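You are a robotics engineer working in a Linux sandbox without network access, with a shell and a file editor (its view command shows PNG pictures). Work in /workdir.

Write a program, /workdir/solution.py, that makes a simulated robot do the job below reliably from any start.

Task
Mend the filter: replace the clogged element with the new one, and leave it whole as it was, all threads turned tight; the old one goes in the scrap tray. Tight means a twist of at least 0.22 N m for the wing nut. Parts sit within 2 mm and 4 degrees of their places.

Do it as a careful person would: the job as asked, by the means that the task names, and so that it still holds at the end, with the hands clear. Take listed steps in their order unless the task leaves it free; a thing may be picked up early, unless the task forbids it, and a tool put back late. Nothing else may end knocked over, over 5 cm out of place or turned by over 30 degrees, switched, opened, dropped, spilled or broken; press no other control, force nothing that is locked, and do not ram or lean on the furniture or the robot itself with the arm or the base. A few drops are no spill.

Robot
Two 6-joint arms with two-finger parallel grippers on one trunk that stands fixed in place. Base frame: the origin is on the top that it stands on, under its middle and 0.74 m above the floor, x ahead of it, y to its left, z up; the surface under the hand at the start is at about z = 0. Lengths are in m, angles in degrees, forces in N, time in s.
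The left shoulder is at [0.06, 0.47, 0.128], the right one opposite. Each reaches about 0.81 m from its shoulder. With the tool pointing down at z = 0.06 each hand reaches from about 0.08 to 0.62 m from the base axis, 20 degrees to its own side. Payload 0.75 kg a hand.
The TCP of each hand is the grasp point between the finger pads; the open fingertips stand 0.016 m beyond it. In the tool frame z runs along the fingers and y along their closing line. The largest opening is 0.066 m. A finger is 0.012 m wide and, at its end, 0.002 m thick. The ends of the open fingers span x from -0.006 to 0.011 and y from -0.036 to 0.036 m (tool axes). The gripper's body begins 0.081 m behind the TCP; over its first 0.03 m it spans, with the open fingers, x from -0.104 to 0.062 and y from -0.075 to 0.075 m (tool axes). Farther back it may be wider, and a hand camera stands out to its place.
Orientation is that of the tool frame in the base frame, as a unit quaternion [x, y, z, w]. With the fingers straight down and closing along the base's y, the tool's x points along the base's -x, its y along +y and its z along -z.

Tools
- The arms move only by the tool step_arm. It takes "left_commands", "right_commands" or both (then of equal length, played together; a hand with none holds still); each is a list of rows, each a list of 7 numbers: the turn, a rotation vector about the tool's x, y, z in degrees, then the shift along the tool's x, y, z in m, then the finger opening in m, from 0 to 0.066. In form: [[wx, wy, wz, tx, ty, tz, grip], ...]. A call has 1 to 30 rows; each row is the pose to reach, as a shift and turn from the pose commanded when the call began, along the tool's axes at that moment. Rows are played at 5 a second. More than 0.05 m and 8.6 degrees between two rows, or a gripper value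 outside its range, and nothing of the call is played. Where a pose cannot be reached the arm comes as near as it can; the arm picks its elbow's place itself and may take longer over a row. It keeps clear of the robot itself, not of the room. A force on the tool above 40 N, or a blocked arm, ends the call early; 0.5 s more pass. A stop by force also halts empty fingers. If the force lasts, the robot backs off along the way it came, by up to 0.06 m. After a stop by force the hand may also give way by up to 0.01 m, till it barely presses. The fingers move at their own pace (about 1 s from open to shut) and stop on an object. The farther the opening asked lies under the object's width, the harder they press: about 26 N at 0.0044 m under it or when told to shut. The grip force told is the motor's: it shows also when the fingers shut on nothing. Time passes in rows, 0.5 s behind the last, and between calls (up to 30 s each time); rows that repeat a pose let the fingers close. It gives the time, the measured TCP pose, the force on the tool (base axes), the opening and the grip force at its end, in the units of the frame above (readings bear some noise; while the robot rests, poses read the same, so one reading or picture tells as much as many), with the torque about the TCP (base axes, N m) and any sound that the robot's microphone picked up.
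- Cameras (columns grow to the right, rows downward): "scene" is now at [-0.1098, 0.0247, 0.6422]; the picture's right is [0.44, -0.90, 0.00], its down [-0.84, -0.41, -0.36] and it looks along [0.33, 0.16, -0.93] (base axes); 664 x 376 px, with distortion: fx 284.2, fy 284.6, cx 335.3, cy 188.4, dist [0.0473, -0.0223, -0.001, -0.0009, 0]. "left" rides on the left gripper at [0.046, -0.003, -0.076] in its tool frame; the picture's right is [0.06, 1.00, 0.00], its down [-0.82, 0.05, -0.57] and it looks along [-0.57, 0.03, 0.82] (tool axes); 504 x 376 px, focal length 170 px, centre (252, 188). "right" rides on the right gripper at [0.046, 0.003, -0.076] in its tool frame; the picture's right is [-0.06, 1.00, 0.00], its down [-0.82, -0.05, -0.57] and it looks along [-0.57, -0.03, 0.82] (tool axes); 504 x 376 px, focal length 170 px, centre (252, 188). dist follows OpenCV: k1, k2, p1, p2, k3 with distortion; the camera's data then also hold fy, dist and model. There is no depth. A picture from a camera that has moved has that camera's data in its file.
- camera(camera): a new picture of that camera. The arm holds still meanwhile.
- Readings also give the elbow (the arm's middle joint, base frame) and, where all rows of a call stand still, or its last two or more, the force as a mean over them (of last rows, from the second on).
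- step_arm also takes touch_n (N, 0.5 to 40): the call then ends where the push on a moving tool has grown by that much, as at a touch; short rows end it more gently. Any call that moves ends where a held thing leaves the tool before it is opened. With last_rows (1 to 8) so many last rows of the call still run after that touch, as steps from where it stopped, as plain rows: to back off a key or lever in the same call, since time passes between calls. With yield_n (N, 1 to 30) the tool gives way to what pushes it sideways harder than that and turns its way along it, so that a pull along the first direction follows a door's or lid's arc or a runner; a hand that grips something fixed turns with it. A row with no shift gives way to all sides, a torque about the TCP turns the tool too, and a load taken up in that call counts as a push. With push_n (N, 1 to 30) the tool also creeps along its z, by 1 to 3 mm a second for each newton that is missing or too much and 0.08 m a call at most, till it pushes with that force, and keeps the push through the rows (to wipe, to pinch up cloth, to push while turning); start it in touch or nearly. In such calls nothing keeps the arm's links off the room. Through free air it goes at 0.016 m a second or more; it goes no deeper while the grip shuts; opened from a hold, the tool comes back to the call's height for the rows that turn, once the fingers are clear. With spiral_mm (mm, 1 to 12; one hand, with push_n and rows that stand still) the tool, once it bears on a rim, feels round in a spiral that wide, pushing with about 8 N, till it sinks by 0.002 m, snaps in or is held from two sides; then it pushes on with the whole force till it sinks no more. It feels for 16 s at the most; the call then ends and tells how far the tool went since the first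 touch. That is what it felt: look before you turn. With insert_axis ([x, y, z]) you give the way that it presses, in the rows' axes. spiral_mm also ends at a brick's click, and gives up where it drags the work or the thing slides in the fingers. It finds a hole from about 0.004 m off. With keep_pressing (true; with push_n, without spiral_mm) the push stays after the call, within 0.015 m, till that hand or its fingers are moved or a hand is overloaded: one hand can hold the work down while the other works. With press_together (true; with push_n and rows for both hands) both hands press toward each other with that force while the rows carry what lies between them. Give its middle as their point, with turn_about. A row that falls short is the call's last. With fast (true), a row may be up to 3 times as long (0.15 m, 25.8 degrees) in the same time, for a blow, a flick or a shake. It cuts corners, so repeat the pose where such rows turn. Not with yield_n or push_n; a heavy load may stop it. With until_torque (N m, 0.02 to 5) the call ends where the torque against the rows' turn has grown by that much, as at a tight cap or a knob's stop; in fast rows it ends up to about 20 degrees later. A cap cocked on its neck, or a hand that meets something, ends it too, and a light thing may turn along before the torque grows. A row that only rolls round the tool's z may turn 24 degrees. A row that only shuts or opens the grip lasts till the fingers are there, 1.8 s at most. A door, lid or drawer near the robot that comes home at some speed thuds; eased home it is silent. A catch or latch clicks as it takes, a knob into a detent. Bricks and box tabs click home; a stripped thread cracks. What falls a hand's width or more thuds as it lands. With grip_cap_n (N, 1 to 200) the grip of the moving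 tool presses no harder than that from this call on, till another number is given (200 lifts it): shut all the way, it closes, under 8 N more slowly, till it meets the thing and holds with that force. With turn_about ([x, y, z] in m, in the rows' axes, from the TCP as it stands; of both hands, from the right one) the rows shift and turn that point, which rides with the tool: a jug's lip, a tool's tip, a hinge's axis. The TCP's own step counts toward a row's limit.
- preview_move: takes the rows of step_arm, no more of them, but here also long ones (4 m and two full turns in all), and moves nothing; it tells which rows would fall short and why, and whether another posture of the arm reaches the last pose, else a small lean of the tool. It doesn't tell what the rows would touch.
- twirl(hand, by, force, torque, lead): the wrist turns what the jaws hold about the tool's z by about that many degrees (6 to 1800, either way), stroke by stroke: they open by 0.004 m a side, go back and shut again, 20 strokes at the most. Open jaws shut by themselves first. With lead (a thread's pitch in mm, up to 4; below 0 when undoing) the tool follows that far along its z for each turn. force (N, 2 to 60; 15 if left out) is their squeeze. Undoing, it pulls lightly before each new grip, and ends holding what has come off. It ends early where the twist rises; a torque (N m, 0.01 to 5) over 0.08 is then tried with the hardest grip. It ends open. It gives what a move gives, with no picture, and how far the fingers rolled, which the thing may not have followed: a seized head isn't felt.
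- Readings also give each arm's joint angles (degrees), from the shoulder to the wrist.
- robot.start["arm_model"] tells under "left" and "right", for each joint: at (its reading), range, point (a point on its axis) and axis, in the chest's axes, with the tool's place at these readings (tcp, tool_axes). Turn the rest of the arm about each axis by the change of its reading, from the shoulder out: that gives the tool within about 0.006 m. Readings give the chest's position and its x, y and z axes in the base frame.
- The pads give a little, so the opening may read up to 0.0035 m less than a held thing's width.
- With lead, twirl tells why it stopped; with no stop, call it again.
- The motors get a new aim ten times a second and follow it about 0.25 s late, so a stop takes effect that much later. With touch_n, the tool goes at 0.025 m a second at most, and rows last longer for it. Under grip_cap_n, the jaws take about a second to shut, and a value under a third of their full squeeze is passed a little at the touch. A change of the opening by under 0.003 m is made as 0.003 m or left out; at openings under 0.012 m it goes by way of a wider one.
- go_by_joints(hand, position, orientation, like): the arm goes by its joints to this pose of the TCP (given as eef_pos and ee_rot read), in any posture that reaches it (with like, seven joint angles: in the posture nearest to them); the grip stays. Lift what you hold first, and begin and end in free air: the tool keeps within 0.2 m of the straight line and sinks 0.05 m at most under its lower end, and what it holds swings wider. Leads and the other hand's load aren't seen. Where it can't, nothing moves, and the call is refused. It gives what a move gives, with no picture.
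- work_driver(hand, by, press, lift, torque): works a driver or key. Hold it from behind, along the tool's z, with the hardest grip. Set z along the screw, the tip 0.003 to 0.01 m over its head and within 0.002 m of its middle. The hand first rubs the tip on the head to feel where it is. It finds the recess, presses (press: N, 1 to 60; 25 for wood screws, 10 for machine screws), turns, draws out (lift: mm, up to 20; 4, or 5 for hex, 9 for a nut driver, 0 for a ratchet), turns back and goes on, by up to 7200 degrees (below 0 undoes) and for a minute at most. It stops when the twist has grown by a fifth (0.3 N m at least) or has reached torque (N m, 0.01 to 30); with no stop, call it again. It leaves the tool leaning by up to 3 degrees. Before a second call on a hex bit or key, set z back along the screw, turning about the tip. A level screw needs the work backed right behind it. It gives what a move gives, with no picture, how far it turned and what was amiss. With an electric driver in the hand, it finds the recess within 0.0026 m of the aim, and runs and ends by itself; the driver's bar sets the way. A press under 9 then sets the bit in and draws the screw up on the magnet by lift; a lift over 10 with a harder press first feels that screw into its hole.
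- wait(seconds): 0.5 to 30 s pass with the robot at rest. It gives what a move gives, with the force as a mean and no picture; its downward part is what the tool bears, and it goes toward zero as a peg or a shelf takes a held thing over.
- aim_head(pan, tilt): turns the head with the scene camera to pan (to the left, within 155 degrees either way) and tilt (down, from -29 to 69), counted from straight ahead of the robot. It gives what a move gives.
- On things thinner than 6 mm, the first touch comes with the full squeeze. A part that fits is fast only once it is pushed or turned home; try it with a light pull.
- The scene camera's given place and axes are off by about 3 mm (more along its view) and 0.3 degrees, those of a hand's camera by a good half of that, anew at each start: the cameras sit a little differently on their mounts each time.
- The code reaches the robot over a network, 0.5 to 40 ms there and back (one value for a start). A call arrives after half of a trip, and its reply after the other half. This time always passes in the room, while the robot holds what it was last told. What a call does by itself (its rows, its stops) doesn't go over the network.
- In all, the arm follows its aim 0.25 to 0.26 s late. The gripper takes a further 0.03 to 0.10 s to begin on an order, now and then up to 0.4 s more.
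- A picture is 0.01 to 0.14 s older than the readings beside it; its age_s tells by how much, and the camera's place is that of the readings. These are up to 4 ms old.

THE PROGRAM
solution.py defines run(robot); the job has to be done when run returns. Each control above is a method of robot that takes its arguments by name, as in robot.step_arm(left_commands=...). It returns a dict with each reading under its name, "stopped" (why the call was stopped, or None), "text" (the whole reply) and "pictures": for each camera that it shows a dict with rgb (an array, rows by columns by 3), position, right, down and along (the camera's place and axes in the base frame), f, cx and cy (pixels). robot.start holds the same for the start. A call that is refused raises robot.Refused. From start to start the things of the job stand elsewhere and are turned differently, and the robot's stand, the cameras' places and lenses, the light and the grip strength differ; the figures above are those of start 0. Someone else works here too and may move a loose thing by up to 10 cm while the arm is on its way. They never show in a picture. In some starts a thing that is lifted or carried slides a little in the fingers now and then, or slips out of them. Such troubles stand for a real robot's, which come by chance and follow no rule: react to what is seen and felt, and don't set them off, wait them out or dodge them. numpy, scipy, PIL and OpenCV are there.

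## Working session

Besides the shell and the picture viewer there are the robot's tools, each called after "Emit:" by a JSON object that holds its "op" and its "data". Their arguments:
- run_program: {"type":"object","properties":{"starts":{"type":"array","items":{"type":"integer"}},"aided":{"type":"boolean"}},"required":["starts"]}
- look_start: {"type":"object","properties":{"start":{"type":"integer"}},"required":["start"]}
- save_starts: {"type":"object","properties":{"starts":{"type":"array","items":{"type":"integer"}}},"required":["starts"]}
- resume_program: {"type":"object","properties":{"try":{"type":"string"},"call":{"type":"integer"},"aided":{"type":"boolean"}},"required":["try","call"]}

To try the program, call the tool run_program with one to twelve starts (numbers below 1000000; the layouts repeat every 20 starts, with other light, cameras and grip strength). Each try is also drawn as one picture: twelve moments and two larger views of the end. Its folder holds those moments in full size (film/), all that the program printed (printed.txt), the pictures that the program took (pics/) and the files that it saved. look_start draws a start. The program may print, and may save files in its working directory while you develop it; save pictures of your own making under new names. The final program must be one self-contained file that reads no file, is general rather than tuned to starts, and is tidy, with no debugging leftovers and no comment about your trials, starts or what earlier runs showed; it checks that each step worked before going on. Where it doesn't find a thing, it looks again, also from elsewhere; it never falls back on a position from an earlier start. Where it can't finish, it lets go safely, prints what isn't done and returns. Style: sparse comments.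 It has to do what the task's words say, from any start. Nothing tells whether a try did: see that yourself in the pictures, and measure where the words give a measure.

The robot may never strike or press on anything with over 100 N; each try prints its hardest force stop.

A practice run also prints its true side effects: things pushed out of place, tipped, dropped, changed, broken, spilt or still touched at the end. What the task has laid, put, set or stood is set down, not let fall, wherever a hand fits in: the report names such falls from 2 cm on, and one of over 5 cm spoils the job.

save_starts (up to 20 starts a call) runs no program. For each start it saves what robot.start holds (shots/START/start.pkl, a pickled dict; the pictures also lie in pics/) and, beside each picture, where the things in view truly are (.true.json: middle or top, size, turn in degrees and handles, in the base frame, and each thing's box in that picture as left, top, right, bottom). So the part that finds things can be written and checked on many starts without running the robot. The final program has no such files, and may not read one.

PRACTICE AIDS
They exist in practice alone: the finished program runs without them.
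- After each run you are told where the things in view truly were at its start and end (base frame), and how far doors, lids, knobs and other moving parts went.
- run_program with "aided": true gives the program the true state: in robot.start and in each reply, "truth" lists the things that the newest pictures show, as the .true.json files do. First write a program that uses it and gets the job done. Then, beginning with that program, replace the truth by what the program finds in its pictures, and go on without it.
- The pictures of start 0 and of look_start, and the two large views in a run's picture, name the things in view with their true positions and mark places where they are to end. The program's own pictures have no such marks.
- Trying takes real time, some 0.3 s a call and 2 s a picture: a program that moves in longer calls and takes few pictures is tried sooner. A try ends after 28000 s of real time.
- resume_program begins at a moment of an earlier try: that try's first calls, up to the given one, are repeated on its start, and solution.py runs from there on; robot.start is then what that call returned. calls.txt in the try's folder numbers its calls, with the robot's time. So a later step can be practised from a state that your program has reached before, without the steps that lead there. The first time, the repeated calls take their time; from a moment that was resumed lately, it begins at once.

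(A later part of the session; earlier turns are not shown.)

```bash
cd /workdir && wc -l dev/*.py && cat dev/core.py
```

```text
   262 dev/arm.py
   153 dev/arm_old.py
   251 dev/arm_v2.py
    67 dev/calb.py
    50 dev/calf.py
    49 dev/calm.py
   292 dev/core.py
   236 dev/core_old.py
   276 dev/core_v2.py
    44 dev/devtail.py
    18 dev/e1.py
    12 dev/e10.py
     2 dev/e11.py
    23 dev/e12.py
    16 dev/e2.py
    27 dev/e3.py
    38 dev/e4.py
    18 dev/e5.py
    18 dev/e6.py
     8 dev/e7.py
    11 dev/e8.py
     6 dev/e9.py
     3 dev/ed.py
    65 dev/explib.py
    12 dev/handshape.py
   727 dev/job.py
   457 dev/job_v1.py
   576 dev/job_v2.py
    13 dev/kin.py
   233 dev/models.py
   171 dev/models_v2.py
    16 dev/mont.py
    11 dev/reach.py
     7 dev/show.py
    25 dev/stops.py
     3 dev/t1.py
    29 dev/t2.py
    30 dev/t3.py
     8 dev/t4.py
    16 dev/t5.py
    31 dev/t6.py
    47 dev/vis.py
  4357 total
"""Replaces the filter's clogged element with the new one."""
import copy
import functools
import itertools

import cv2
import numpy as np
from scipy.optimize import least_squares
from scipy.spatial.transform import Rotation as Rot

MM = 0.001
UP = np.array([0.0, 0.0, 1.0])


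class Trouble(Exception):
    pass


# Poses are 4 x 4 matrices; small motions are [x, y, z in m, rotation vector in degrees].

def frame(position=(0, 0, 0), axes=None):
    T = np.eye(4)
    T[:3, 3] = position
    if axes is not None:
        T[:3, :3] = axes
    return T


def inv(T):
    return frame(-T[:3, :3].T @ T[:3, 3], T[:3, :3].T)


def carry(T, points):
    return np.asarray(points) @ T[:3, :3].T + T[:3, 3]


def turn(degrees):
    return Rot.from_rotvec(np.radians(degrees)).as_matrix()


def turn_of(axes):
    return np.degrees(Rot.from_matrix(axes).as_rotvec())


def twist(x):
    return frame(x[:3], turn(x[3:]))


def untwist(T):
    return np.r_[T[:3, 3], turn_of(T[:3, :3])]


def moved(T, shift):
    return frame(shift) @ T


def gap(a, b):
    """The shift and turn, in base axes, from pose a to pose b."""
    return np.r_[b[:3, 3] - a[:3, 3], turn_of(b[:3, :3] @ a[:3, :3].T)]


def swing(a, b):
    """The least turn from one direction to another."""
    return turn(unit(np.cross(a, b)) * np.degrees(np.arccos(np.clip(a @ b, -1, 1))))


def upright(position, yaw=0.0):
    return frame(position, turn([0, 0, yaw]))


def heading(v):
    return float(np.degrees(np.arctan2(v[1], v[0])))


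def wrapped(degrees, period=360):
    return (degrees + period / 2) % period - period / 2


def unit(v):
    return v / np.maximum(np.linalg.norm(v, axis=-1, keepdims=True), 1e-12)


def norm(v):
    return float(np.linalg.norm(v))


def spread(x, y, z, *degrees):
    return np.array([x * MM, y * MM, z * MM, *degrees])


# Pictures

ANY, BLUE, DARK, BRASS, RED = range(5)
TINTS = np.array([[0, 0, 0], [0, 1, 0], [-1, 0, 0], [0, -1, -1], [0, 0, 1]], np.float32)


class Picture:
    """An undistorted picture, balanced so that the bench is a neutral grey of about 1."""

    def __init__(self, data):
        rgb = np.ascontiguousarray(data["rgb"]).astype(np.float32)
        self.f = np.array([data["f"], data.get("fy", data["f"])])
        self.centre = np.array([data["cx"], data["cy"]]) - 0.5
        if "dist" in data:
            K = np.array([[self.f[0], 0, self.centre[0]], [0, self.f[1], self.centre[1]], [0, 0, 1]])
            rgb = cv2.undistort(rgb, K, np.array(data["dist"], float))
        axes = np.column_stack([data["right"], data["down"], data["along"]])
        self.camera = frame(data["position"], Rot.from_matrix(axes).as_matrix())
        sample = rgb[::4, ::4].reshape(-1, 3)
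        light = sample.mean(1)
        rgb /= np.median(sample[light > np.percentile(light, 55)], axis=0).astype(np.float32)
        r, g, b = np.moveaxis(cv2.GaussianBlur(rgb, (0, 0), 0.7), 2, 0)
        self.light = (r + g + b) / 3
        self.layers = np.dstack([self.light, b - r, r - g])
        self.size = np.array(self.light.shape[::-1])
        self.clear = np.pad(np.ones_like(self.light[3:-3, 3:-3]), 3)
        self.data = data  # DEV

    def pixels(self, points):
        return self.centre + self.f * points[..., :2] / np.maximum(points[..., 2:], 1e-3)

    def project(self, points):
        return self.pixels(carry(inv(self.camera), points))

    def sample(self, image, uv):
        flat = np.clip(uv, -9999, 9999).astype(np.float32).reshape(-1, uv.shape[-2], 2)
        got = cv2.remap(image, flat, None, cv2.INTER_LINEAR, borderMode=cv2.BORDER_REPLICATE)
        return got.reshape(uv.shape[:-1] + image.shape[2:])

    def patch(self, uv):
        """A mask of the convex hull of some pixels."""
        mask = np.zeros(self.light.shape, np.uint8)
        return cv2.fillConvexPoly(mask, cv2.convexHull(np.round(np.clip(uv, -3000, 3000)).astype(np.int32)), 1) > 0

    def without(self, masks):
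        pic = copy.copy(self)
        pic.clear = self.clear * ~np.any([self.clear == 0, *masks], axis=0)
        vars(pic).pop("fields", None)
        return pic

    def colours(self):
        """For each kind, the pixels that have its colour."""
        blue, brass, red = (self.layers @ TINTS[kind] / (self.light + 0.15) for kind in (BLUE, BRASS, RED))
        plain = (np.abs(blue) < 0.25) & (np.abs(red) < 0.2)
        return [plain & (self.light > 0.4), blue > 0.45, self.light < 0.5,
                (brass > 0.2) & (brass > red), (red > 0.45) & (red > 2.5 * brass)]

    def slopes(self):
        smooth = cv2.GaussianBlur(self.layers, (0, 0), 0.6)
        slope = cv2.Sobel(smooth, -1, 1, 0) + 1j * cv2.Sobel(smooth, -1, 0, 1)
        return slope / (8 * (smooth[..., :1] + 0.25))

    def busy(self):
        return np.abs(self.slopes).max(2) > 0.06

    def fields(self):
        """For each kind, the outward direction of such an edge at each pixel; for ANY with its angle doubled."""
        doubled = (self.slopes ** 2).sum(2)
        fields = [doubled / (np.abs(doubled) + 0.012 ** 2)]
        fields += [v / (np.abs(v) + 0.025) for v in (-self.slopes @ tint for tint in TINTS[1:])]
        return [np.dstack([v.real, v.imag]).astype(np.float32) * self.clear[..., None] for v in fields]


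# Edge models: each row is a point, its outward direction, the direction along the edge and the kind inside it.

def edges(points, outward, along, kind):
    n = len(points)
    return np.column_stack([points, np.broadcast_to(outward, (n, 3)), np.broadcast_to(along, (n, 3)), np.full(n, kind)])


def ring(radius, z, count, kind=ANY, centre=(0, 0), sign=1):
    a = (np.arange(count) + 0.5) * 2 * np.pi / count
    out = np.column_stack([np.cos(a), np.sin(a), 0 * a])
    return edges(radius * out + [*centre, z], sign * out, np.cross(UP, out), kind)


def line(a, b, outward, count, kind=ANY):
    a, b = np.array(a, float), np.array(b, float)
    return edges(a + np.outer((np.arange(count) + 0.5) / count, b - a), outward, unit(b - a), kind)


def placed(curve, T):
    return np.hstack([carry(T, curve[:, :3]), curve[:, 3:6] @ T[:3, :3].T, curve[:, 6:9] @ T[:3, :3].T, curve[:, 9:]])


def facing(curve, eye):
    return np.einsum("ij,ij->i", eye - curve[:, :3], curve[:, 3:6]) > 0


def behind_can(points, eye, radius, low, high):
    """Which points an upright cylinder at the origin hides from the eye."""
    d = eye - points
    dz = np.where(np.abs(d[:, 2]) < 1e-9, 1e-9, d[:, 2])
    t0, t1 = np.sort([(low - points[:, 2]) / dz, (high - points[:, 2]) / dz], axis=0)
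    t0, t1 = np.maximum(t0, 0), np.minimum(t1, 1)
    t = np.clip(-np.einsum("ij,ij->i", points[:, :2], d[:, :2]) / np.maximum((d[:, :2] ** 2).sum(1), 1e-12), t0, t1)
    return (t1 > t0) & (np.linalg.norm(points[:, :2] + t[:, None] * d[:, :2], axis=1) < radius)


def behind_box(points, eye, low, high):
    d = eye - points
    d = np.where(np.abs(d) < 1e-9, 1e-9, d)
    t = np.sort([(np.array(low) - points) / d, (np.array(high) - points) / d], axis=0)
    return np.minimum(t[1].min(1), 1) > np.maximum(t[0].max(1), 0)


def project_edges(pic, curve, T):
    curve = placed(curve, T)
    points = curve[:, :3]
    uv = pic.pixels(points)
    normal = unit(pic.pixels(points + 1e-4 * curve[:, 6:9]) - uv)[:, ::-1] * [1, -1]
    out = pic.pixels(points + 1e-4 * curve[:, 3:6]) - uv
    return points, uv, normal * np.where((normal * out).sum(1) < 0, -1, 1)[:, None]


def seek_edges(pic, uv, normal, kind, reach):
    """For each point, the offset along its normal of the best edge nearby, and that edge's contrast."""
    s = np.arange(-np.ceil(2 * reach) - 2, np.ceil(2 * reach) + 2.01, 0.5)
    profile = pic.sample(pic.layers, uv[:, None] + s[None, :, None] * normal[:, None])
    step = profile[:, :-4] - profile[:, 4:]
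    strength = np.where(kind[:, None] == ANY, np.linalg.norm(step, axis=2), np.maximum((step * TINTS[kind, None]).sum(2), 0))
    a, b, c = strength[:, :-2], strength[:, 1:-1], strength[:, 2:]
    s = s[3:-3]
    contrast = b / (0.25 + (profile[:, 1:-5, 0] + profile[:, 5:-1, 0]) / 2)
    score = np.where((b >= a) & (b > c), contrast / (contrast + 0.1) * np.exp(-0.5 * (s / reach) ** 2), 0)
    i, k = np.arange(len(uv)), score.argmax(1)
    fine = 0.25 * (a - c)[i, k] / np.minimum((a - 2 * b + c)[i, k], -1e-9)
    return s[k] + np.clip(fine, -0.25, 0.25), np.where(score[i, k] > 0, contrast[i, k], 0)


class Fit:
    """A model's pose, refined against a picture's edges.

    The model moves in the pivot frame, where deviation is the prior's about the guess.
    share is the part of its visible edge that the picture confirms.
    """

    def __init__(self, pic, model, guess, deviation, pivot=None, start=None, reaches=(3, 2.5, 2, 1.5, 1.2, 1, 1)):
        pivot = guess if pivot is None else pivot
        local = inv(pivot) @ guess
        x = np.zeros(6) if start is None else untwist(inv(pivot) @ start @ inv(local))
        base = inv(pic.camera) @ pivot
        prior = np.diag(1 / deviation ** 2)
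        self.pose, self.share = guess, 0.0
        for reach in reaches:
            centre = base @ twist(x)
            curve = model(inv(centre @ local)[:3, 3])
            points, uv, normal = project_edges(pic, curve, centre @ local)
            seen = (pic.sample(pic.clear, uv) > 0.99) & (points[:, 2] > 0.01)
            if seen.sum() < max(12, 0.3 * len(curve)):
                return
            curve, points, uv, normal = curve[seen], points[seen], uv[seen], normal[seen]
            offset, contrast = seek_edges(pic, uv, normal, curve[:, 9].astype(int), reach)
            pull = normal * pic.f / points[:, 2:]
            pull = np.column_stack([pull, -(pull * points[:, :2]).sum(1) / points[:, 2]])
            J = np.hstack([pull @ base[:3, :3], np.radians(np.cross(points - centre[:3, 3], pull) @ base[:3, :3])])
            trust = np.clip((contrast - 0.025) / 0.08, 0, 1)
            dx = np.zeros(6)
            for _ in range(5):
                w = 2 * trust / (1 + ((offset - J @ dx) / (0.45 * reach)) ** 2) ** 2
                information = J.T @ (w[:, None] * J) + prior
                dx = np.linalg.solve(information, J.T @ (w * offset) - prior @ x)
            x = x + dx
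        self.pose = pivot @ twist(x) @ local
        self.share = float(np.mean(trust * (np.abs(offset - J @ dx) < 0.9)))
        self.covariance = np.linalg.inv(information)
        self.uv = uv
        self.curve, self.normal, self.offset, self.w, self.pic, self.x, self.J, self.dx, self.prior = curve, normal, offset, w, pic, x, J, dx, prior  # DEV


def best_shift(pic, model, pose, reach, axes=np.eye(3)[:2]):
    """Slides a model along two axes till its edges lie best on the picture's. Returns the score and the pose."""
    T = inv(pic.camera) @ pose
    curve = model(inv(T)[:3, 3])
    points, _, normal = project_edges(pic, curve, T)
    if points[:, 2].min() < 0.02:
        return 0.0, pose
    steps = np.linspace(-reach, reach, 2 * min(int(reach * pic.f[0] / points[:, 2].mean() / 1.3) + 1, 40) + 1)
    shifts = np.stack(np.meshgrid(steps, steps), -1).reshape(-1, 2) @ axes
    uv = pic.pixels(points + (shifts @ pic.camera[:3, :3])[:, None])
    score = 0
    for kind in np.unique(curve[:, 9]).astype(int):
        chosen = curve[:, 9] == kind
        x, y = normal[chosen].T
        wanted = np.column_stack([x * x - y * y, 2 * x * y] if kind == ANY else [x, y])
        score = score + (pic.sample(pic.fields[kind], uv[:, chosen]) * wanted).sum((1, 2))
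    score = score / np.maximum(pic.sample(pic.clear, uv).sum(1), 0.7 * len(curve))
    return float(score.max()), moved(pose, shifts[score.argmax()])
```

```bash
cd /workdir && cat dev/models.py dev/arm.py
```

```text
def can_sides(eye, radius, low, high, kind, count):
    distance = norm(eye[:2])
    if distance < 1.05 * radius:
        return np.zeros((0, 10))
    length = (high - low) * distance / norm(eye - [0, 0, (low + high) / 2])
    angles = np.arctan2(eye[1], eye[0]) + np.array([1, -1]) * np.arccos(radius / distance)
    return np.vstack([line(radius * out + low * UP, radius * out + high * UP, out, int(count * length / radius / 6) + 1, kind)
                      for out in np.column_stack([np.cos(angles), np.sin(angles), 0 * angles])])


def can_outline(eye, radius, low, high, kind, count):
    """The outline of an upright cylinder as the eye sees it."""
    rim = ring(radius, 0, count, kind)
    front = facing(rim, eye)
    rims = [(rim + [0, 0, z, 0, 0, up, 0, 0, 0, 0])[front != ((eye[2] - z) * up > 0)] for z, up in ((low, -1), (high, 1))]
    return np.vstack(rims + [can_sides(eye, radius, low, high, kind, count)])


def band(eye, radius, low, high, kind):
    """The near borders of a coloured band round an upright cylinder."""
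    rim = ring(radius, 0, 36, kind)
    rim = rim[facing(rim, eye)]
    return np.vstack([edges(rim[:, :3] + z * UP, up * UP, rim[:, 6:9], kind) for z, up in ((low, -1), (high, 1))])


def box_outline(eye, low, high, kind, spacing):
    pieces, corners, axes = [], np.array([low, high]), np.eye(3)
    for k, i, j in itertools.product(range(3), (0, 1), (0, 1)):
        a, b = (k + 1) % 3, (k + 2) % 3
        start = axes[a] * corners[i] + axes[b] * corners[j] + axes[k] * corners[0]
        first, second = axes[a] * (2 * i - 1), axes[b] * (2 * j - 1)
        if ((eye - start) @ first > 0) != ((eye - start) @ second > 0):
            length = high[k] - low[k]
            pieces.append(line(start, start + axes[k] * length, first + second, int(length / spacing) + 1, kind))
    return np.vstack(pieces)


def rounded(curve, eye, radius):
    side = unit(np.cross(curve[:, 6:9], eye - curve[:, :3]))
    side *= np.sign((side * curve[:, 3:6]).sum(1))[:, None]
    return np.hstack([curve[:, :3] + radius * side, side, curve[:, 6:]])


def beyond(curve, eye):
    return curve[:, :3] + 0.1 * unit(curve[:, :3] - eye)


def hole_edge(eye, radius, low, high, kind):
    """The mouth of a bore, on whichever end the eye sees."""
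    if low < eye[2] < high:
        return np.zeros((0, 10))
    return ring(radius, high if eye[2] > high else low, 14, kind)


def round_box(half_x, half_y, corner, kind):
    quarters = []
    for k, (a, b) in enumerate([(half_x, half_y), (half_y, half_x)] * 2):
        quarter = [line([a, corner - b, 0], [a, b - corner, 0], [1, 0, 0], 14, kind), ring(corner, 0, 12, kind, (a - corner, b - corner))[:3]]
        quarters.append(placed(np.vstack(quarter), upright([0, 0, 0], 90 * k)))
    return np.vstack(quarters)


PLATE = round_box(46.1 * MM, 55.8 * MM, 6.1 * MM, BLUE)
TRAY_RIM = round_box(55 * MM, 70 * MM, 8 * MM, RED)
SCREWS_AND_GASKET = np.vstack([ring(4.7 * MM, 6.6 * MM, 8, BLUE, (i * 37.85 * MM, j * 47.85 * MM), -1) for i in (1, -1) for j in (1, -1)]
                              + [ring(29.7 * MM, 25 * MM, 40, BLUE, sign=-1)])
NUT_HULL = np.vstack([ring(8.5 * MM, z * MM, 36)[:, :3] for z in (0, 10.8)] + [np.array(list(itertools.product((-20, 20), (-2, 2), (0.5, 19.3)))) * MM])
NUT_FALLS = [turn_of(turn([tilt, 0, 0]) @ turn([0, 0, roll])) for tilt, roll in ((90, 0), (90, 19), (90, -19), (90, 90), (127, 0), (180, 0))]


def base_edges(eye):
    plate = PLATE.copy()
    plate[:, 2] = np.where(facing(plate, eye), 0, 5.4 * MM)
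    curve = np.vstack([plate, SCREWS_AND_GASKET])
    points = curve[:, :3]
    block = behind_box(points, eye, [-0.036, -0.036, 0], [0.036, 0.036, 0.024])
    ports = behind_box(points, eye, [-0.009, -0.056, 0.008], [0.009, 0.056, 0.025])
    return curve[~(block | ports | behind_can(points, eye, 0.025, 0.03, 0.035))]


def tray_edges(eye):
    rim = TRAY_RIM.copy()
    rim[:, 2] = np.where(facing(rim, eye), 0, 0.03)
    return rim


def nut_edges(eye, G=(8.72, 0, 10.75, 4.44, 9.8, 9.3, 18.56, 1.13, 1.5, 18.1, 1.1)):
    r, z0, z1, hole, zh, x0, x1, y, w0, w1, rr = np.array(G) * MM
    wings = [(np.array([x0, -y, w0]), np.array([x1, y, w1])), (np.array([-x1, -y, w0]), np.array([-x0, y, w1]))]
    hub = np.vstack([can_outline(eye, r, z0, z1, BRASS, 28), hole_edge(eye, hole, z0, zh, DARK)])
    pieces = []
    for low, high in wings:
        hub = hub[~behind_box(np.where(hub[:, 9:] == BRASS, beyond(hub, eye), hub[:, :3]), eye, low - 1.6 * rr, high + 1.6 * rr)]
        wing = rounded(box_outline(eye, low, high, BRASS, 1.7 * MM), eye, rr)
        pieces.append(wing[~behind_can(beyond(wing, eye), eye, r + 0.6 * MM, z0, z1)])
    return np.vstack([hub, *pieces])


def collar_edges(eye, G=(16.6, 0, 10.1, 6.54, 9.6)):
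    r, z0, z1, hole, zh = np.array(G) * MM
    return np.vstack([can_outline(eye, r, z0, z1, BRASS, 44), hole_edge(eye, hole, z0, zh, ANY)])


def element_edges(eye, kind, G=(20.55, 0, 1.5, 55.3, 56, 6.7, 55.8, 20.1, 20.5)):
    r, z0, z1, z2, z3, hole, zh, pleats, rb = np.array(G) * MM
    curve = np.vstack([can_outline(eye, rb, z0, z1, ANY, 40), can_outline(eye, r, z2, z3, ANY, 40), can_sides(eye, pleats, z1, z2, kind, 40)])
    hidden = [behind_can(curve[:, :3], eye, radius - 0.5 * MM, low, high) for radius, low, high in ((rb, z0, z1), (pleats, z1, z2), (r, z2, z3))]
    caps = [band(eye, pleats, 4.3 * MM, 51.7 * MM, kind)] if abs(eye[2] - z3 / 2) < 0.8 * norm(eye[:2]) else []
    return np.vstack([curve[~np.any(hidden, axis=0)], hole_edge(eye, hole, z0, zh, DARK), *caps])


def cover_edges(eye, G=(26.65, 0.9, 75.3, 1.0, 5.67, 77.6)):
    r, z0, z1, rr, hole, top = np.array(G) * MM
    outline = rounded(can_outline(eye, r, z0, z1, ANY, 56), eye, rr)
    if eye[2] > top:
        return np.vstack([outline, ring(hole, top, 14, DARK)])
    seam = 0.004 * norm(eye - top * UP)
    return np.vstack([outline, band(eye, r + rr, 73 * MM - seam, 73 * MM + seam, DARK)])


def finger_edges(opening):
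    front, back, heel, nail, bend, knuckle = np.array(
        [[6.3, 0.2, 16.1], [-1.9, 0.0, 15.75], [-26.2, 6.7, -51.3], [7.4, 2.0, 17.1], [18.8, 24.7, -37.7], [24.25, 0, -43.96]]
    ) * MM + [0, opening / 2, 0]
    one = np.vstack([
        line(0.85 * front + 0.15 * back, 0.15 * front + 0.85 * back, [0, -1, 0], 5, DARK),
        line(0.97 * back + 0.03 * heel, 0.1 * back + 0.9 * heel, [0, -1, 0], 24, DARK),
        line(0.96 * nail + 0.04 * bend, 0.15 * nail + 0.85 * bend, [1, 0, 0.5], 24, DARK),
        line(knuckle + [0, 0.019, 0], knuckle + [0, 0.025, 0], [1, 0, 1], 8, DARK),
    ])
    return np.vstack([one, placed(one, np.diag([1.0, -1, 1, 1]))])


def finger_mask(pic, tool, opening):
    outline = np.array([[7.5, -1, 17.5], [-3, -1, 17], [-28, 5.5, -51], [-45, 6, -80], [10, 45, -70], [27, 45, -44],
                        [25, 20, -43], [19.5, 24, -36], [8.5, 2.5, 18]]) * MM + [0, opening / 2, 0]
    mask = np.zeros(pic.light.shape, np.uint8)
    for side in (1, -1):
        uv = pic.project(carry(tool, outline * [1, side, 1]))
        cv2.fillPoly(mask, [np.round(np.clip(uv, -3000, 3000)).astype(np.int32)], 1)
    return cv2.dilate(mask, np.ones((3, 3), np.uint8)) > 0


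class Thing:
    """Something that the cameras can find. Its frame is at the middle of its foot."""

    def __init__(self, name, radius, height, model, colour, coloured, yaws=(0,)):
        self.name, self.radius, self.height = name, radius, height
        self.model, self.colour, self.coloured, self.yaws = model, colour, coloured, yaws
        self.pose, self.level, self.fallen = None, 0.0, False

    @property
    def middle(self):
        return carry(self.pose, self.height / 2 * UP)

    @property
    def spot(self):
        """The point under its middle of the surface that it rests on."""
        return np.r_[self.middle[:2], self.level]

    def attitudes(self):
        return [upright([0, 0, 0], yaw) for yaw in self.yaws]

    def looks_right(self, pic, fit):
        inside = pic.patch(fit.uv) & (pic.clear > 0)
        return inside.any() and pic.colours[self.colour][inside].mean() >= self.coloured

    def search(self, pic, places, reach):
        """The best fit within reach of any of these places, or None."""
        corners = np.array(list(itertools.product((-1, 1), (-1, 1), (0, 1)))) * [reach + self.radius / 2, reach + self.radius / 2, self.height]
        attitudes, guesses, found = self.attitudes(), [], []
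        for place in places:
            region = pic.patch(pic.project(corners + place)) & (pic.clear > 0)
            if pic.colours[self.colour][region].sum() >= 6 and pic.busy[region].any():
                guesses += [(*best_shift(pic, self.model, moved(attitude, place), reach), place[2]) for attitude in attitudes]
        for score, pose, level in sorted(guesses, key=lambda guess: -guess[0])[:20 if self.fallen else 6]:
            if score > 0.15:
                yaw = 10 if len(self.yaws) > 1 or abs(pose[2, 2]) < 0.9 else 0.01
                tilt = 3 if self.fallen else 0.4
                fit = Fit(pic, self.model, pose, spread(6, 6, 1.5, tilt, tilt, yaw), frame(carry(pose, self.height / 2 * UP)))
                if fit.share > 0.3 and self.looks_right(pic, fit):
                    fit.score, fit.level = best_shift(pic, self.model, fit.pose, 0)[0], level
                    found.append(fit)
        return max(found, key=lambda fit: fit.score + fit.share, default=None)


class Part(Thing):
    """A part of the filter.

    seat is its foot's height on the rod, grip the height above its foot at which the pads hold it,
    and falls lists the tilts in which it can come to lie.
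    """

    def __init__(self, name, radius, height, model, colour, coloured, seat, grip, width, falls=([90, 0, 0],), yaws=(0,)):
        super().__init__(name, radius, height, model, colour, coloured, yaws)
        self.seat, self.grip, self.width, self.falls = seat, grip, width, falls
        self.two_way = len(falls) == 1
        self.hull = np.vstack([ring(width / 2, z, 36)[:, :3] for z in (0, height)])
        self.held = None

    @property
    def stands(self):
        return self.pose[2, 2] > 0.95

    def resting(self, axes, spot):
        return frame(spot - np.r_[axes[:2, 2] * self.height / 2, (self.hull @ axes[2]).min()], axes)

    def attitudes(self):
        tilts = [turn(fall) for fall in self.falls] if self.fallen else []
        first = heading(self.pose[:, 2]) + 90 if self.fallen else 0
        return super().attitudes() + [self.resting(turn([0, 0, first + yaw]) @ tilt, np.zeros(3)) for tilt in tilts
                                      for yaw in (self.yaws if tilt[2, 2] < -0.99 else range(0, 180 if self.two_way else 360, 12))]

    def gripped(self, pose, yaw, pitch=0):
        """The tool pose that holds it in this pose, the fingertips clear of what it rests on."""
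        height = self.grip if pose[2, 2] > 0.95 else self.height / 2
        tool = pointing_down(carry(pose, height * UP), yaw, pitch) @ frame(-0.01 * UP)
        return moved(tool, max(0, carry(pose, self.hull)[:, 2].min() + MM - carry(tool, TIPS)[:, 2].min()) * UP)

    def span(self, held):
        return np.ptp(self.hull @ held[1, :3])

    def lean(self, held):
        """The pitch of the fingers at which it stands upright when it is held so."""
        return wrapped(-heading([-held[2, 2], held[0, 2]]), 180 if self.two_way else 360)


def places_around(centre, radius, reach):
    """Places whose squares of this reach cover a disc."""
    steps = np.arange(-np.ceil(radius / reach / 2), np.ceil(radius / reach / 2) + 1) * 2 * reach
    return [np.array([centre[0] + x, centre[1] + y, 0]) for x in steps for y in steps if np.hypot(x, y) < radius + reach]


# Arms

OPEN = 0.066
HIGH = 0.21
ROLL_LIMIT = 168
JOINTS = [0, 1, 3, 4, 5, 6]
FINGER_POINTS = np.array([[-3, 3, 16], [7, 3, 16], [0, 9, 0], [-18, 15, -25], [16, 21, -25], [-28, 12, -51], [25, 25, -44], [25, 44, -50], [-30, 44, -55]])
BODY_POINTS = np.array([[x, y, -81] for x in (-33, 0, 33) for y in (0, 25, 50, 76)] + [[40, 13, -64], [64, 13, -68]]
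                       + [[x, y, z] for x, z in ((-60, -85), (-82, -81), (-104, -81), (-128, -115)) for y in (0, 26)]
                       + [[x, 25, z] for x in (-45, 45) for z in (-115, -150, -185, -220)])
TIPS = FINGER_POINTS[:2] * MM


def both_sides(points, opening=0.0):
    half = points * MM + [0, opening / 2, 0]
    return np.vstack([half, half * [1, -1, 1]])


def opening_for(width):
    return min(width + 0.024, OPEN)


def pointing_down(position, yaw, pitch=0.0):
    """A tool pose; with pitch the fingers lean toward the yaw's direction."""
    return frame(position, turn([0, 0, yaw]) @ turn([0, -pitch, 0]) @ np.diag([-1.0, 1.0, -1.0]))


def yaw_of(tool):
    return heading(tool[:, 1]) - 90


def at_height(pose, z):
    return moved(pose, (z - pose[2, 3]) * UP)


class Arm:
    """One arm. Its poses are true ones: the joints' zero errors and their friction are allowed for."""

    def __init__(self, robot, side):
        self.robot, self.side = robot, side
        start = robot.start
        model = start["arm_model"][side]
        chest = frame(start["chest position"], np.array(start["chest axes"]).T)
        self.home_angles = np.array(model["at"])[JOINTS]
        self.limits = np.array(model["range"])[JOINTS]
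        self.pivots = carry(chest, np.array(model["point"])[JOINTS])
        self.axes = unit(np.array(model["axis"])[JOINTS] @ chest[:3, :3].T)
        self.home_pose = chest @ frame(model["tcp"], Rot.from_matrix(np.array(model["tool_axes"]).T).as_matrix())
        self.shoulder = self.pivots[1]
        self.errors = np.zeros(6)
        # How far each joint's command must lead it to move it backward and forward.
        self.lag = np.array([[-0.3, -1.3, -0.9, -0.1, -0.15, -0.3], [0.3, -0.55, -0.05, 0.1, 0.1, 0.3]])
        self.grip = OPEN
        self.read(start)
        self.command = self.forward(self.angles)[0]

    def read(self, reply):
        side = self.side
        pose = frame(reply[side + "_eef_pos"], Rot.from_quat(reply[side + "_ee_rot"]).as_matrix())
        self.angles = self.solve(pose, np.array(reply[side + "_joint angles"])[JOINTS])[0]
        self.opening = reply[side + "_gripper_width"]
        self.torque = np.array(reply[side + "_ft_torque"])
        self.reply = reply

    @property
    def pose(self):
        return self.forward(self.angles + self.errors)[0]

    def forward(self, angles):
        T, axes, pivots = np.eye(4), [], []
        for R, axis, pivot in zip(turn(self.axes * (angles - self.home_angles)[:, None]), self.axes, self.pivots):
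            axes.append(T[:3, :3] @ axis)
            pivots.append(carry(T, pivot))
            T = T @ frame(pivot - R @ pivot, R)
        T = T @ self.home_pose
        return T, np.hstack([np.radians(np.cross(axes, T[:3, 3] - pivots)), axes]).T

    def solve(self, pose, angles):
        scale = np.array([300, 300, 300, 1, 1, 1])
        for _ in range(20):
            T, J = self.forward(angles)
            miss, J = gap(T, pose) * scale, J * scale[:, None]
            if norm(miss) < 0.005:
                return angles, True
            step = np.linalg.solve(J.T @ J + 0.002 * np.eye(6), J.T @ miss)
            angles = angles + step * min(1, 30 / np.abs(step).max())
        return angles, False

    def posture(self, pose):
        """The joint readings, elbow up and wrist unflipped, at which the tool has this pose; None if there are none."""
        wrist = carry(pose, [0, 0, -0.2]) - self.shoulder
        if norm(wrist) > 0.66:
            return None
        bearing = heading(wrist)
        angles, found = self.solve(pose, np.array([bearing, 10, 90, 0, 80, wrapped(bearing - yaw_of(pose))]))
        angles = angles - self.errors
        angles[5] = wrapped(angles[5])
        fits = np.all((angles > self.limits[:, 0] + 2) & (angles < self.limits[:, 1] - 2))
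        return angles if found and fits and angles[2] > 24 and abs(angles[3]) < 72 and angles[4] > 25 else None

    def ceiling(self, pose, least=0.11):
        """This pose at the greatest travelling height that the arm reaches, or None."""
        for z in np.arange(HIGH, least, -0.012):
            if self.posture(at_height(pose, z)) is not None:
                return at_height(pose, z)
        return None

    def jump(self, angles):
        """Commands a posture outright."""
        self.command = self.forward(angles)[0]
        self.read(self.robot.go_by_joints(
            hand=self.side, position=self.command[:3, 3].tolist(), orientation=Rot.from_matrix(self.command[:3, :3]).as_quat().tolist(),
            like=np.insert(angles, 2, 0).tolist()))

    def play(self, poses, **options):
        """Commands these poses one after another. Returns why the arm stopped early, if it did."""
        for first in range(0, len(poses), 30):
            part = poses[first:first + 30]
            rows = [np.r_[x[3:], x[:3], self.grip].tolist() for x in (untwist(inv(self.command) @ T) for T in part)]
            self.read(self.robot.step_arm(**{self.side + "_commands": rows}, **options))
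            self.command = part[-1]
            stopped = self.reply["stopped"]
            if stopped or "push_n" in options:
                # The robot has shifted the command by itself; this makes it known again, where the arm rests without pressing.
                self.jump(self.angles + self.lag.mean(0))
                return stopped
        return None

    def follow(self, way, hold=1, free=True, **options):
        """Goes along a list of joint readings. In free air it also learns the joints' lag."""
        way = np.array([self.angles, *way])
        lead, aims = self.solve(self.command, self.angles)[0] - self.angles, []
        for before, after in zip(way, way[1:]):
            lead = np.clip(lead + 12 * (after - before), *self.lag)
            aims.append(after + lead)
        poses = [self.forward(aim)[0] for aim in aims]
        stopped = self.play(poses + poses[-1:] * hold, **options)
        if free and not stopped:
            went = self.angles - way[max(0, len(way) - 5)]
            short = np.clip(way[-1] - self.angles, -0.4, 0.4)
            pulled = np.array([(lead == self.lag[0]) & (went < -0.15), (lead == self.lag[1]) & (went > 0.15)])
            self.lag = np.sort(self.lag + short * (0.4 * pulled + 0.35 * pulled.any(0)), axis=0)
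        return stopped

    def glide(self, *poses, step=0.028, **options):
        """Goes through poses in straight lines, starting and ending softly."""
        start, angles, legs = self.pose, self.angles, []
        for pose in poses:
            end = self.posture(pose)
            if end is None:
                raise Trouble(f"the {self.side} arm can't reach {pose[:3, 3].round(2)}")
            rough = (end - angles)[0] - (end - angles)[5]
            spin = rough + wrapped(yaw_of(pose) - yaw_of(start) - rough)
            miss = gap(start, frame(pose[:3, 3], turn([0, 0, -spin]) @ pose[:3, :3]))
            legs.append((start, miss, spin, max(norm(miss[:3]) / step, np.hypot(spin, norm(miss[3:])) / 7, 0.01)))
            start, angles = pose, end
        marks = np.cumsum([0] + [leg[3] for leg in legs])
        count = int(np.ceil(marks[-1])) + 2
        speeds = np.minimum(np.minimum(np.arange(count) + 1, count - np.arange(count)), 3)
        speeds = np.insert(speeds, count // 2, speeds.max())
        way, angles = [], self.angles + self.errors
        for t in np.interp(np.cumsum(speeds) / speeds.sum() * marks[-1], marks, np.arange(len(marks))):
            k = min(int(t), len(legs) - 1)
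            (start, miss, spin, _), t = legs[k], t - k
            pose = frame(start[:3, 3] + t * miss[:3], turn([0, 0, t * spin]) @ turn(t * miss[3:]) @ start[:3, :3])
            angles = self.solve(pose, angles)[0]
            way.append(angles - self.errors)
        return self.follow(way, **options)

    def way_up(self, pose):
        """Leads from a pose to the full travelling height, drawing the arm in where it is stretched."""
        if pose[2, 3] > HIGH:
            return [pose]
        inward = unit((self.shoulder - pose[:3, 3]) * [1, 1, 0])
        tops = [self.ceiling(moved(pose, step * inward)) for step in (0, 0.02, 0.04)]
        if any(top is None for top in tops):
            raise Trouble(f"the {self.side} arm has no way to {pose[:3, 3].round(2)}")
        return tops[:1] if tops[0][2, 3] > HIGH - MM else tops

    def travel(self, pose):
        """Goes up, across and down to a pose."""
        here, way = self.pose, [pose]
        if norm(gap(here, pose)[:2]) > 0.03 or norm(gap(here, pose)[3:]) > 25:
            way = self.way_up(here) + self.way_up(pose)[::-1] + way
        stopped = self.glide(*way)
        if not stopped and norm(gap(self.pose, pose)[:3]) > 0.008:
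            stopped = self.glide(pose)
        if stopped or norm(gap(self.pose, pose)[:3]) > 0.02:
            raise Trouble(f"the {self.side} arm was held up on its way")

    def settle(self, pose, point=(0, 0, 0), within=1.3 * MM):
        """Brings a point of the tool over its place, the last millimetres with the wrist, which has little friction."""
        for _ in range(5):
            T, J = self.forward(self.angles + self.errors)
            miss = carry(pose, point) - carry(T, point)
            if max(norm(miss[:2]), abs(miss[2])) > 4 * MM or norm(gap(T, pose)[3:]) > 1.5:
                self.glide(pose)
            elif norm(miss[:2]) > within:
                lever = J[:2, 3:5] + np.radians(np.cross(J[3:, 3:5].T, T[:3, :3] @ point)).T[:2]
                step, aim = np.linalg.solve(lever, miss[:2]), self.solve(self.command, self.angles)[0]
                lead = np.sign(step) * np.maximum(np.sign(step) * (aim - self.angles)[3:5], 0.13)
                aim[3:5] = np.where(np.abs(step) > 0.06, self.angles[3:5] + 0.9 * step + lead, aim[3:5])
                self.play([self.forward(aim)[0]] * 3)
            else:
                return

    def roll(self, degrees, rise=0.0, speed=22.5, **options):
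        """Turns the last joint while the tool rises or sinks."""
        marks = np.cumsum([min(speed, step) for step in (4, 7.5)] + [speed] * int(abs(degrees) / speed))
        shares = np.r_[marks[marks < abs(degrees)] / max(abs(degrees), 1e-6), 1]
        lift = self.solve(moved(self.pose, rise * UP), self.angles + self.errors)[0] - self.errors - self.angles
        way = [self.angles + min(1, (k + 1) / 2) * lift + [0, 0, 0, 0, 0, share * degrees] for k, share in enumerate(shares)]
        return self.follow(way, hold=0, free=False, **options)

        self.grip = min(opening, OPEN)
        self.play([self.command])


class Hand(Arm):
    """An arm with its camera and its load."""

    def __init__(self, robot, side):
        self.load, self.span = None, OPEN
        super().__init__(robot, side)
        self.given_mount = inv(self.command) @ Picture(robot.start["pictures"][side]).camera
        self.mount = self.given_mount
        self.calibrated = False
        self.yaw = 90 if side == "right" else -90
        self.rest = pointing_down([self.shoulder[0] + 0.22, self.shoulder[1], 0.3], 0)

    def play(self, poses, **options):
        stopped = super().play(poses, **options)
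        if self.load and (self.opening < self.span - 5 * MM or "left the tool" in (stopped or "")):
            part, self.load = self.load, None
            part.pose = self.pose @ part.held
            raise Trouble(f"the {part.name} slipped out of the fingers")
        return stopped

    def look(self):
        pic = Picture(self.robot.camera(camera=self.side)["pictures"][self.side])
        self.angles = pic.angles = self.solve(pic.camera @ inv(self.given_mount), self.angles)[0]
        self.place(pic)
        pic.clear[finger_mask(pic, pic.tool, self.opening)] = 0
        return pic

    def place(self, pic):
        pic.tool = self.forward(pic.angles + self.errors)[0]
        pic.camera = pic.tool @ self.mount

    def find_mount(self):
        """Finds how the camera truly sits, from the open fingers in its picture."""
        pic = Picture(self.robot.camera(camera=self.side)["pictures"][self.side])
        pic.camera = np.eye(4)
        fit = Fit(pic, lambda eye: finger_edges(self.opening), inv(self.given_mount), spread(1.5, 1.5, 1.5, 0.2, 0.2, 0.2),
                  pivot=np.eye(4), reaches=(8, 6, 4, 3, 2, 1.5, 1, 1))
        print("mount", fit.share, untwist(inv(self.given_mount) @ inv(fit.pose)) * K)  # DEV
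        if fit.share > 0.55:
            self.mount = inv(fit.pose)
        return fit.share > 0.55
```

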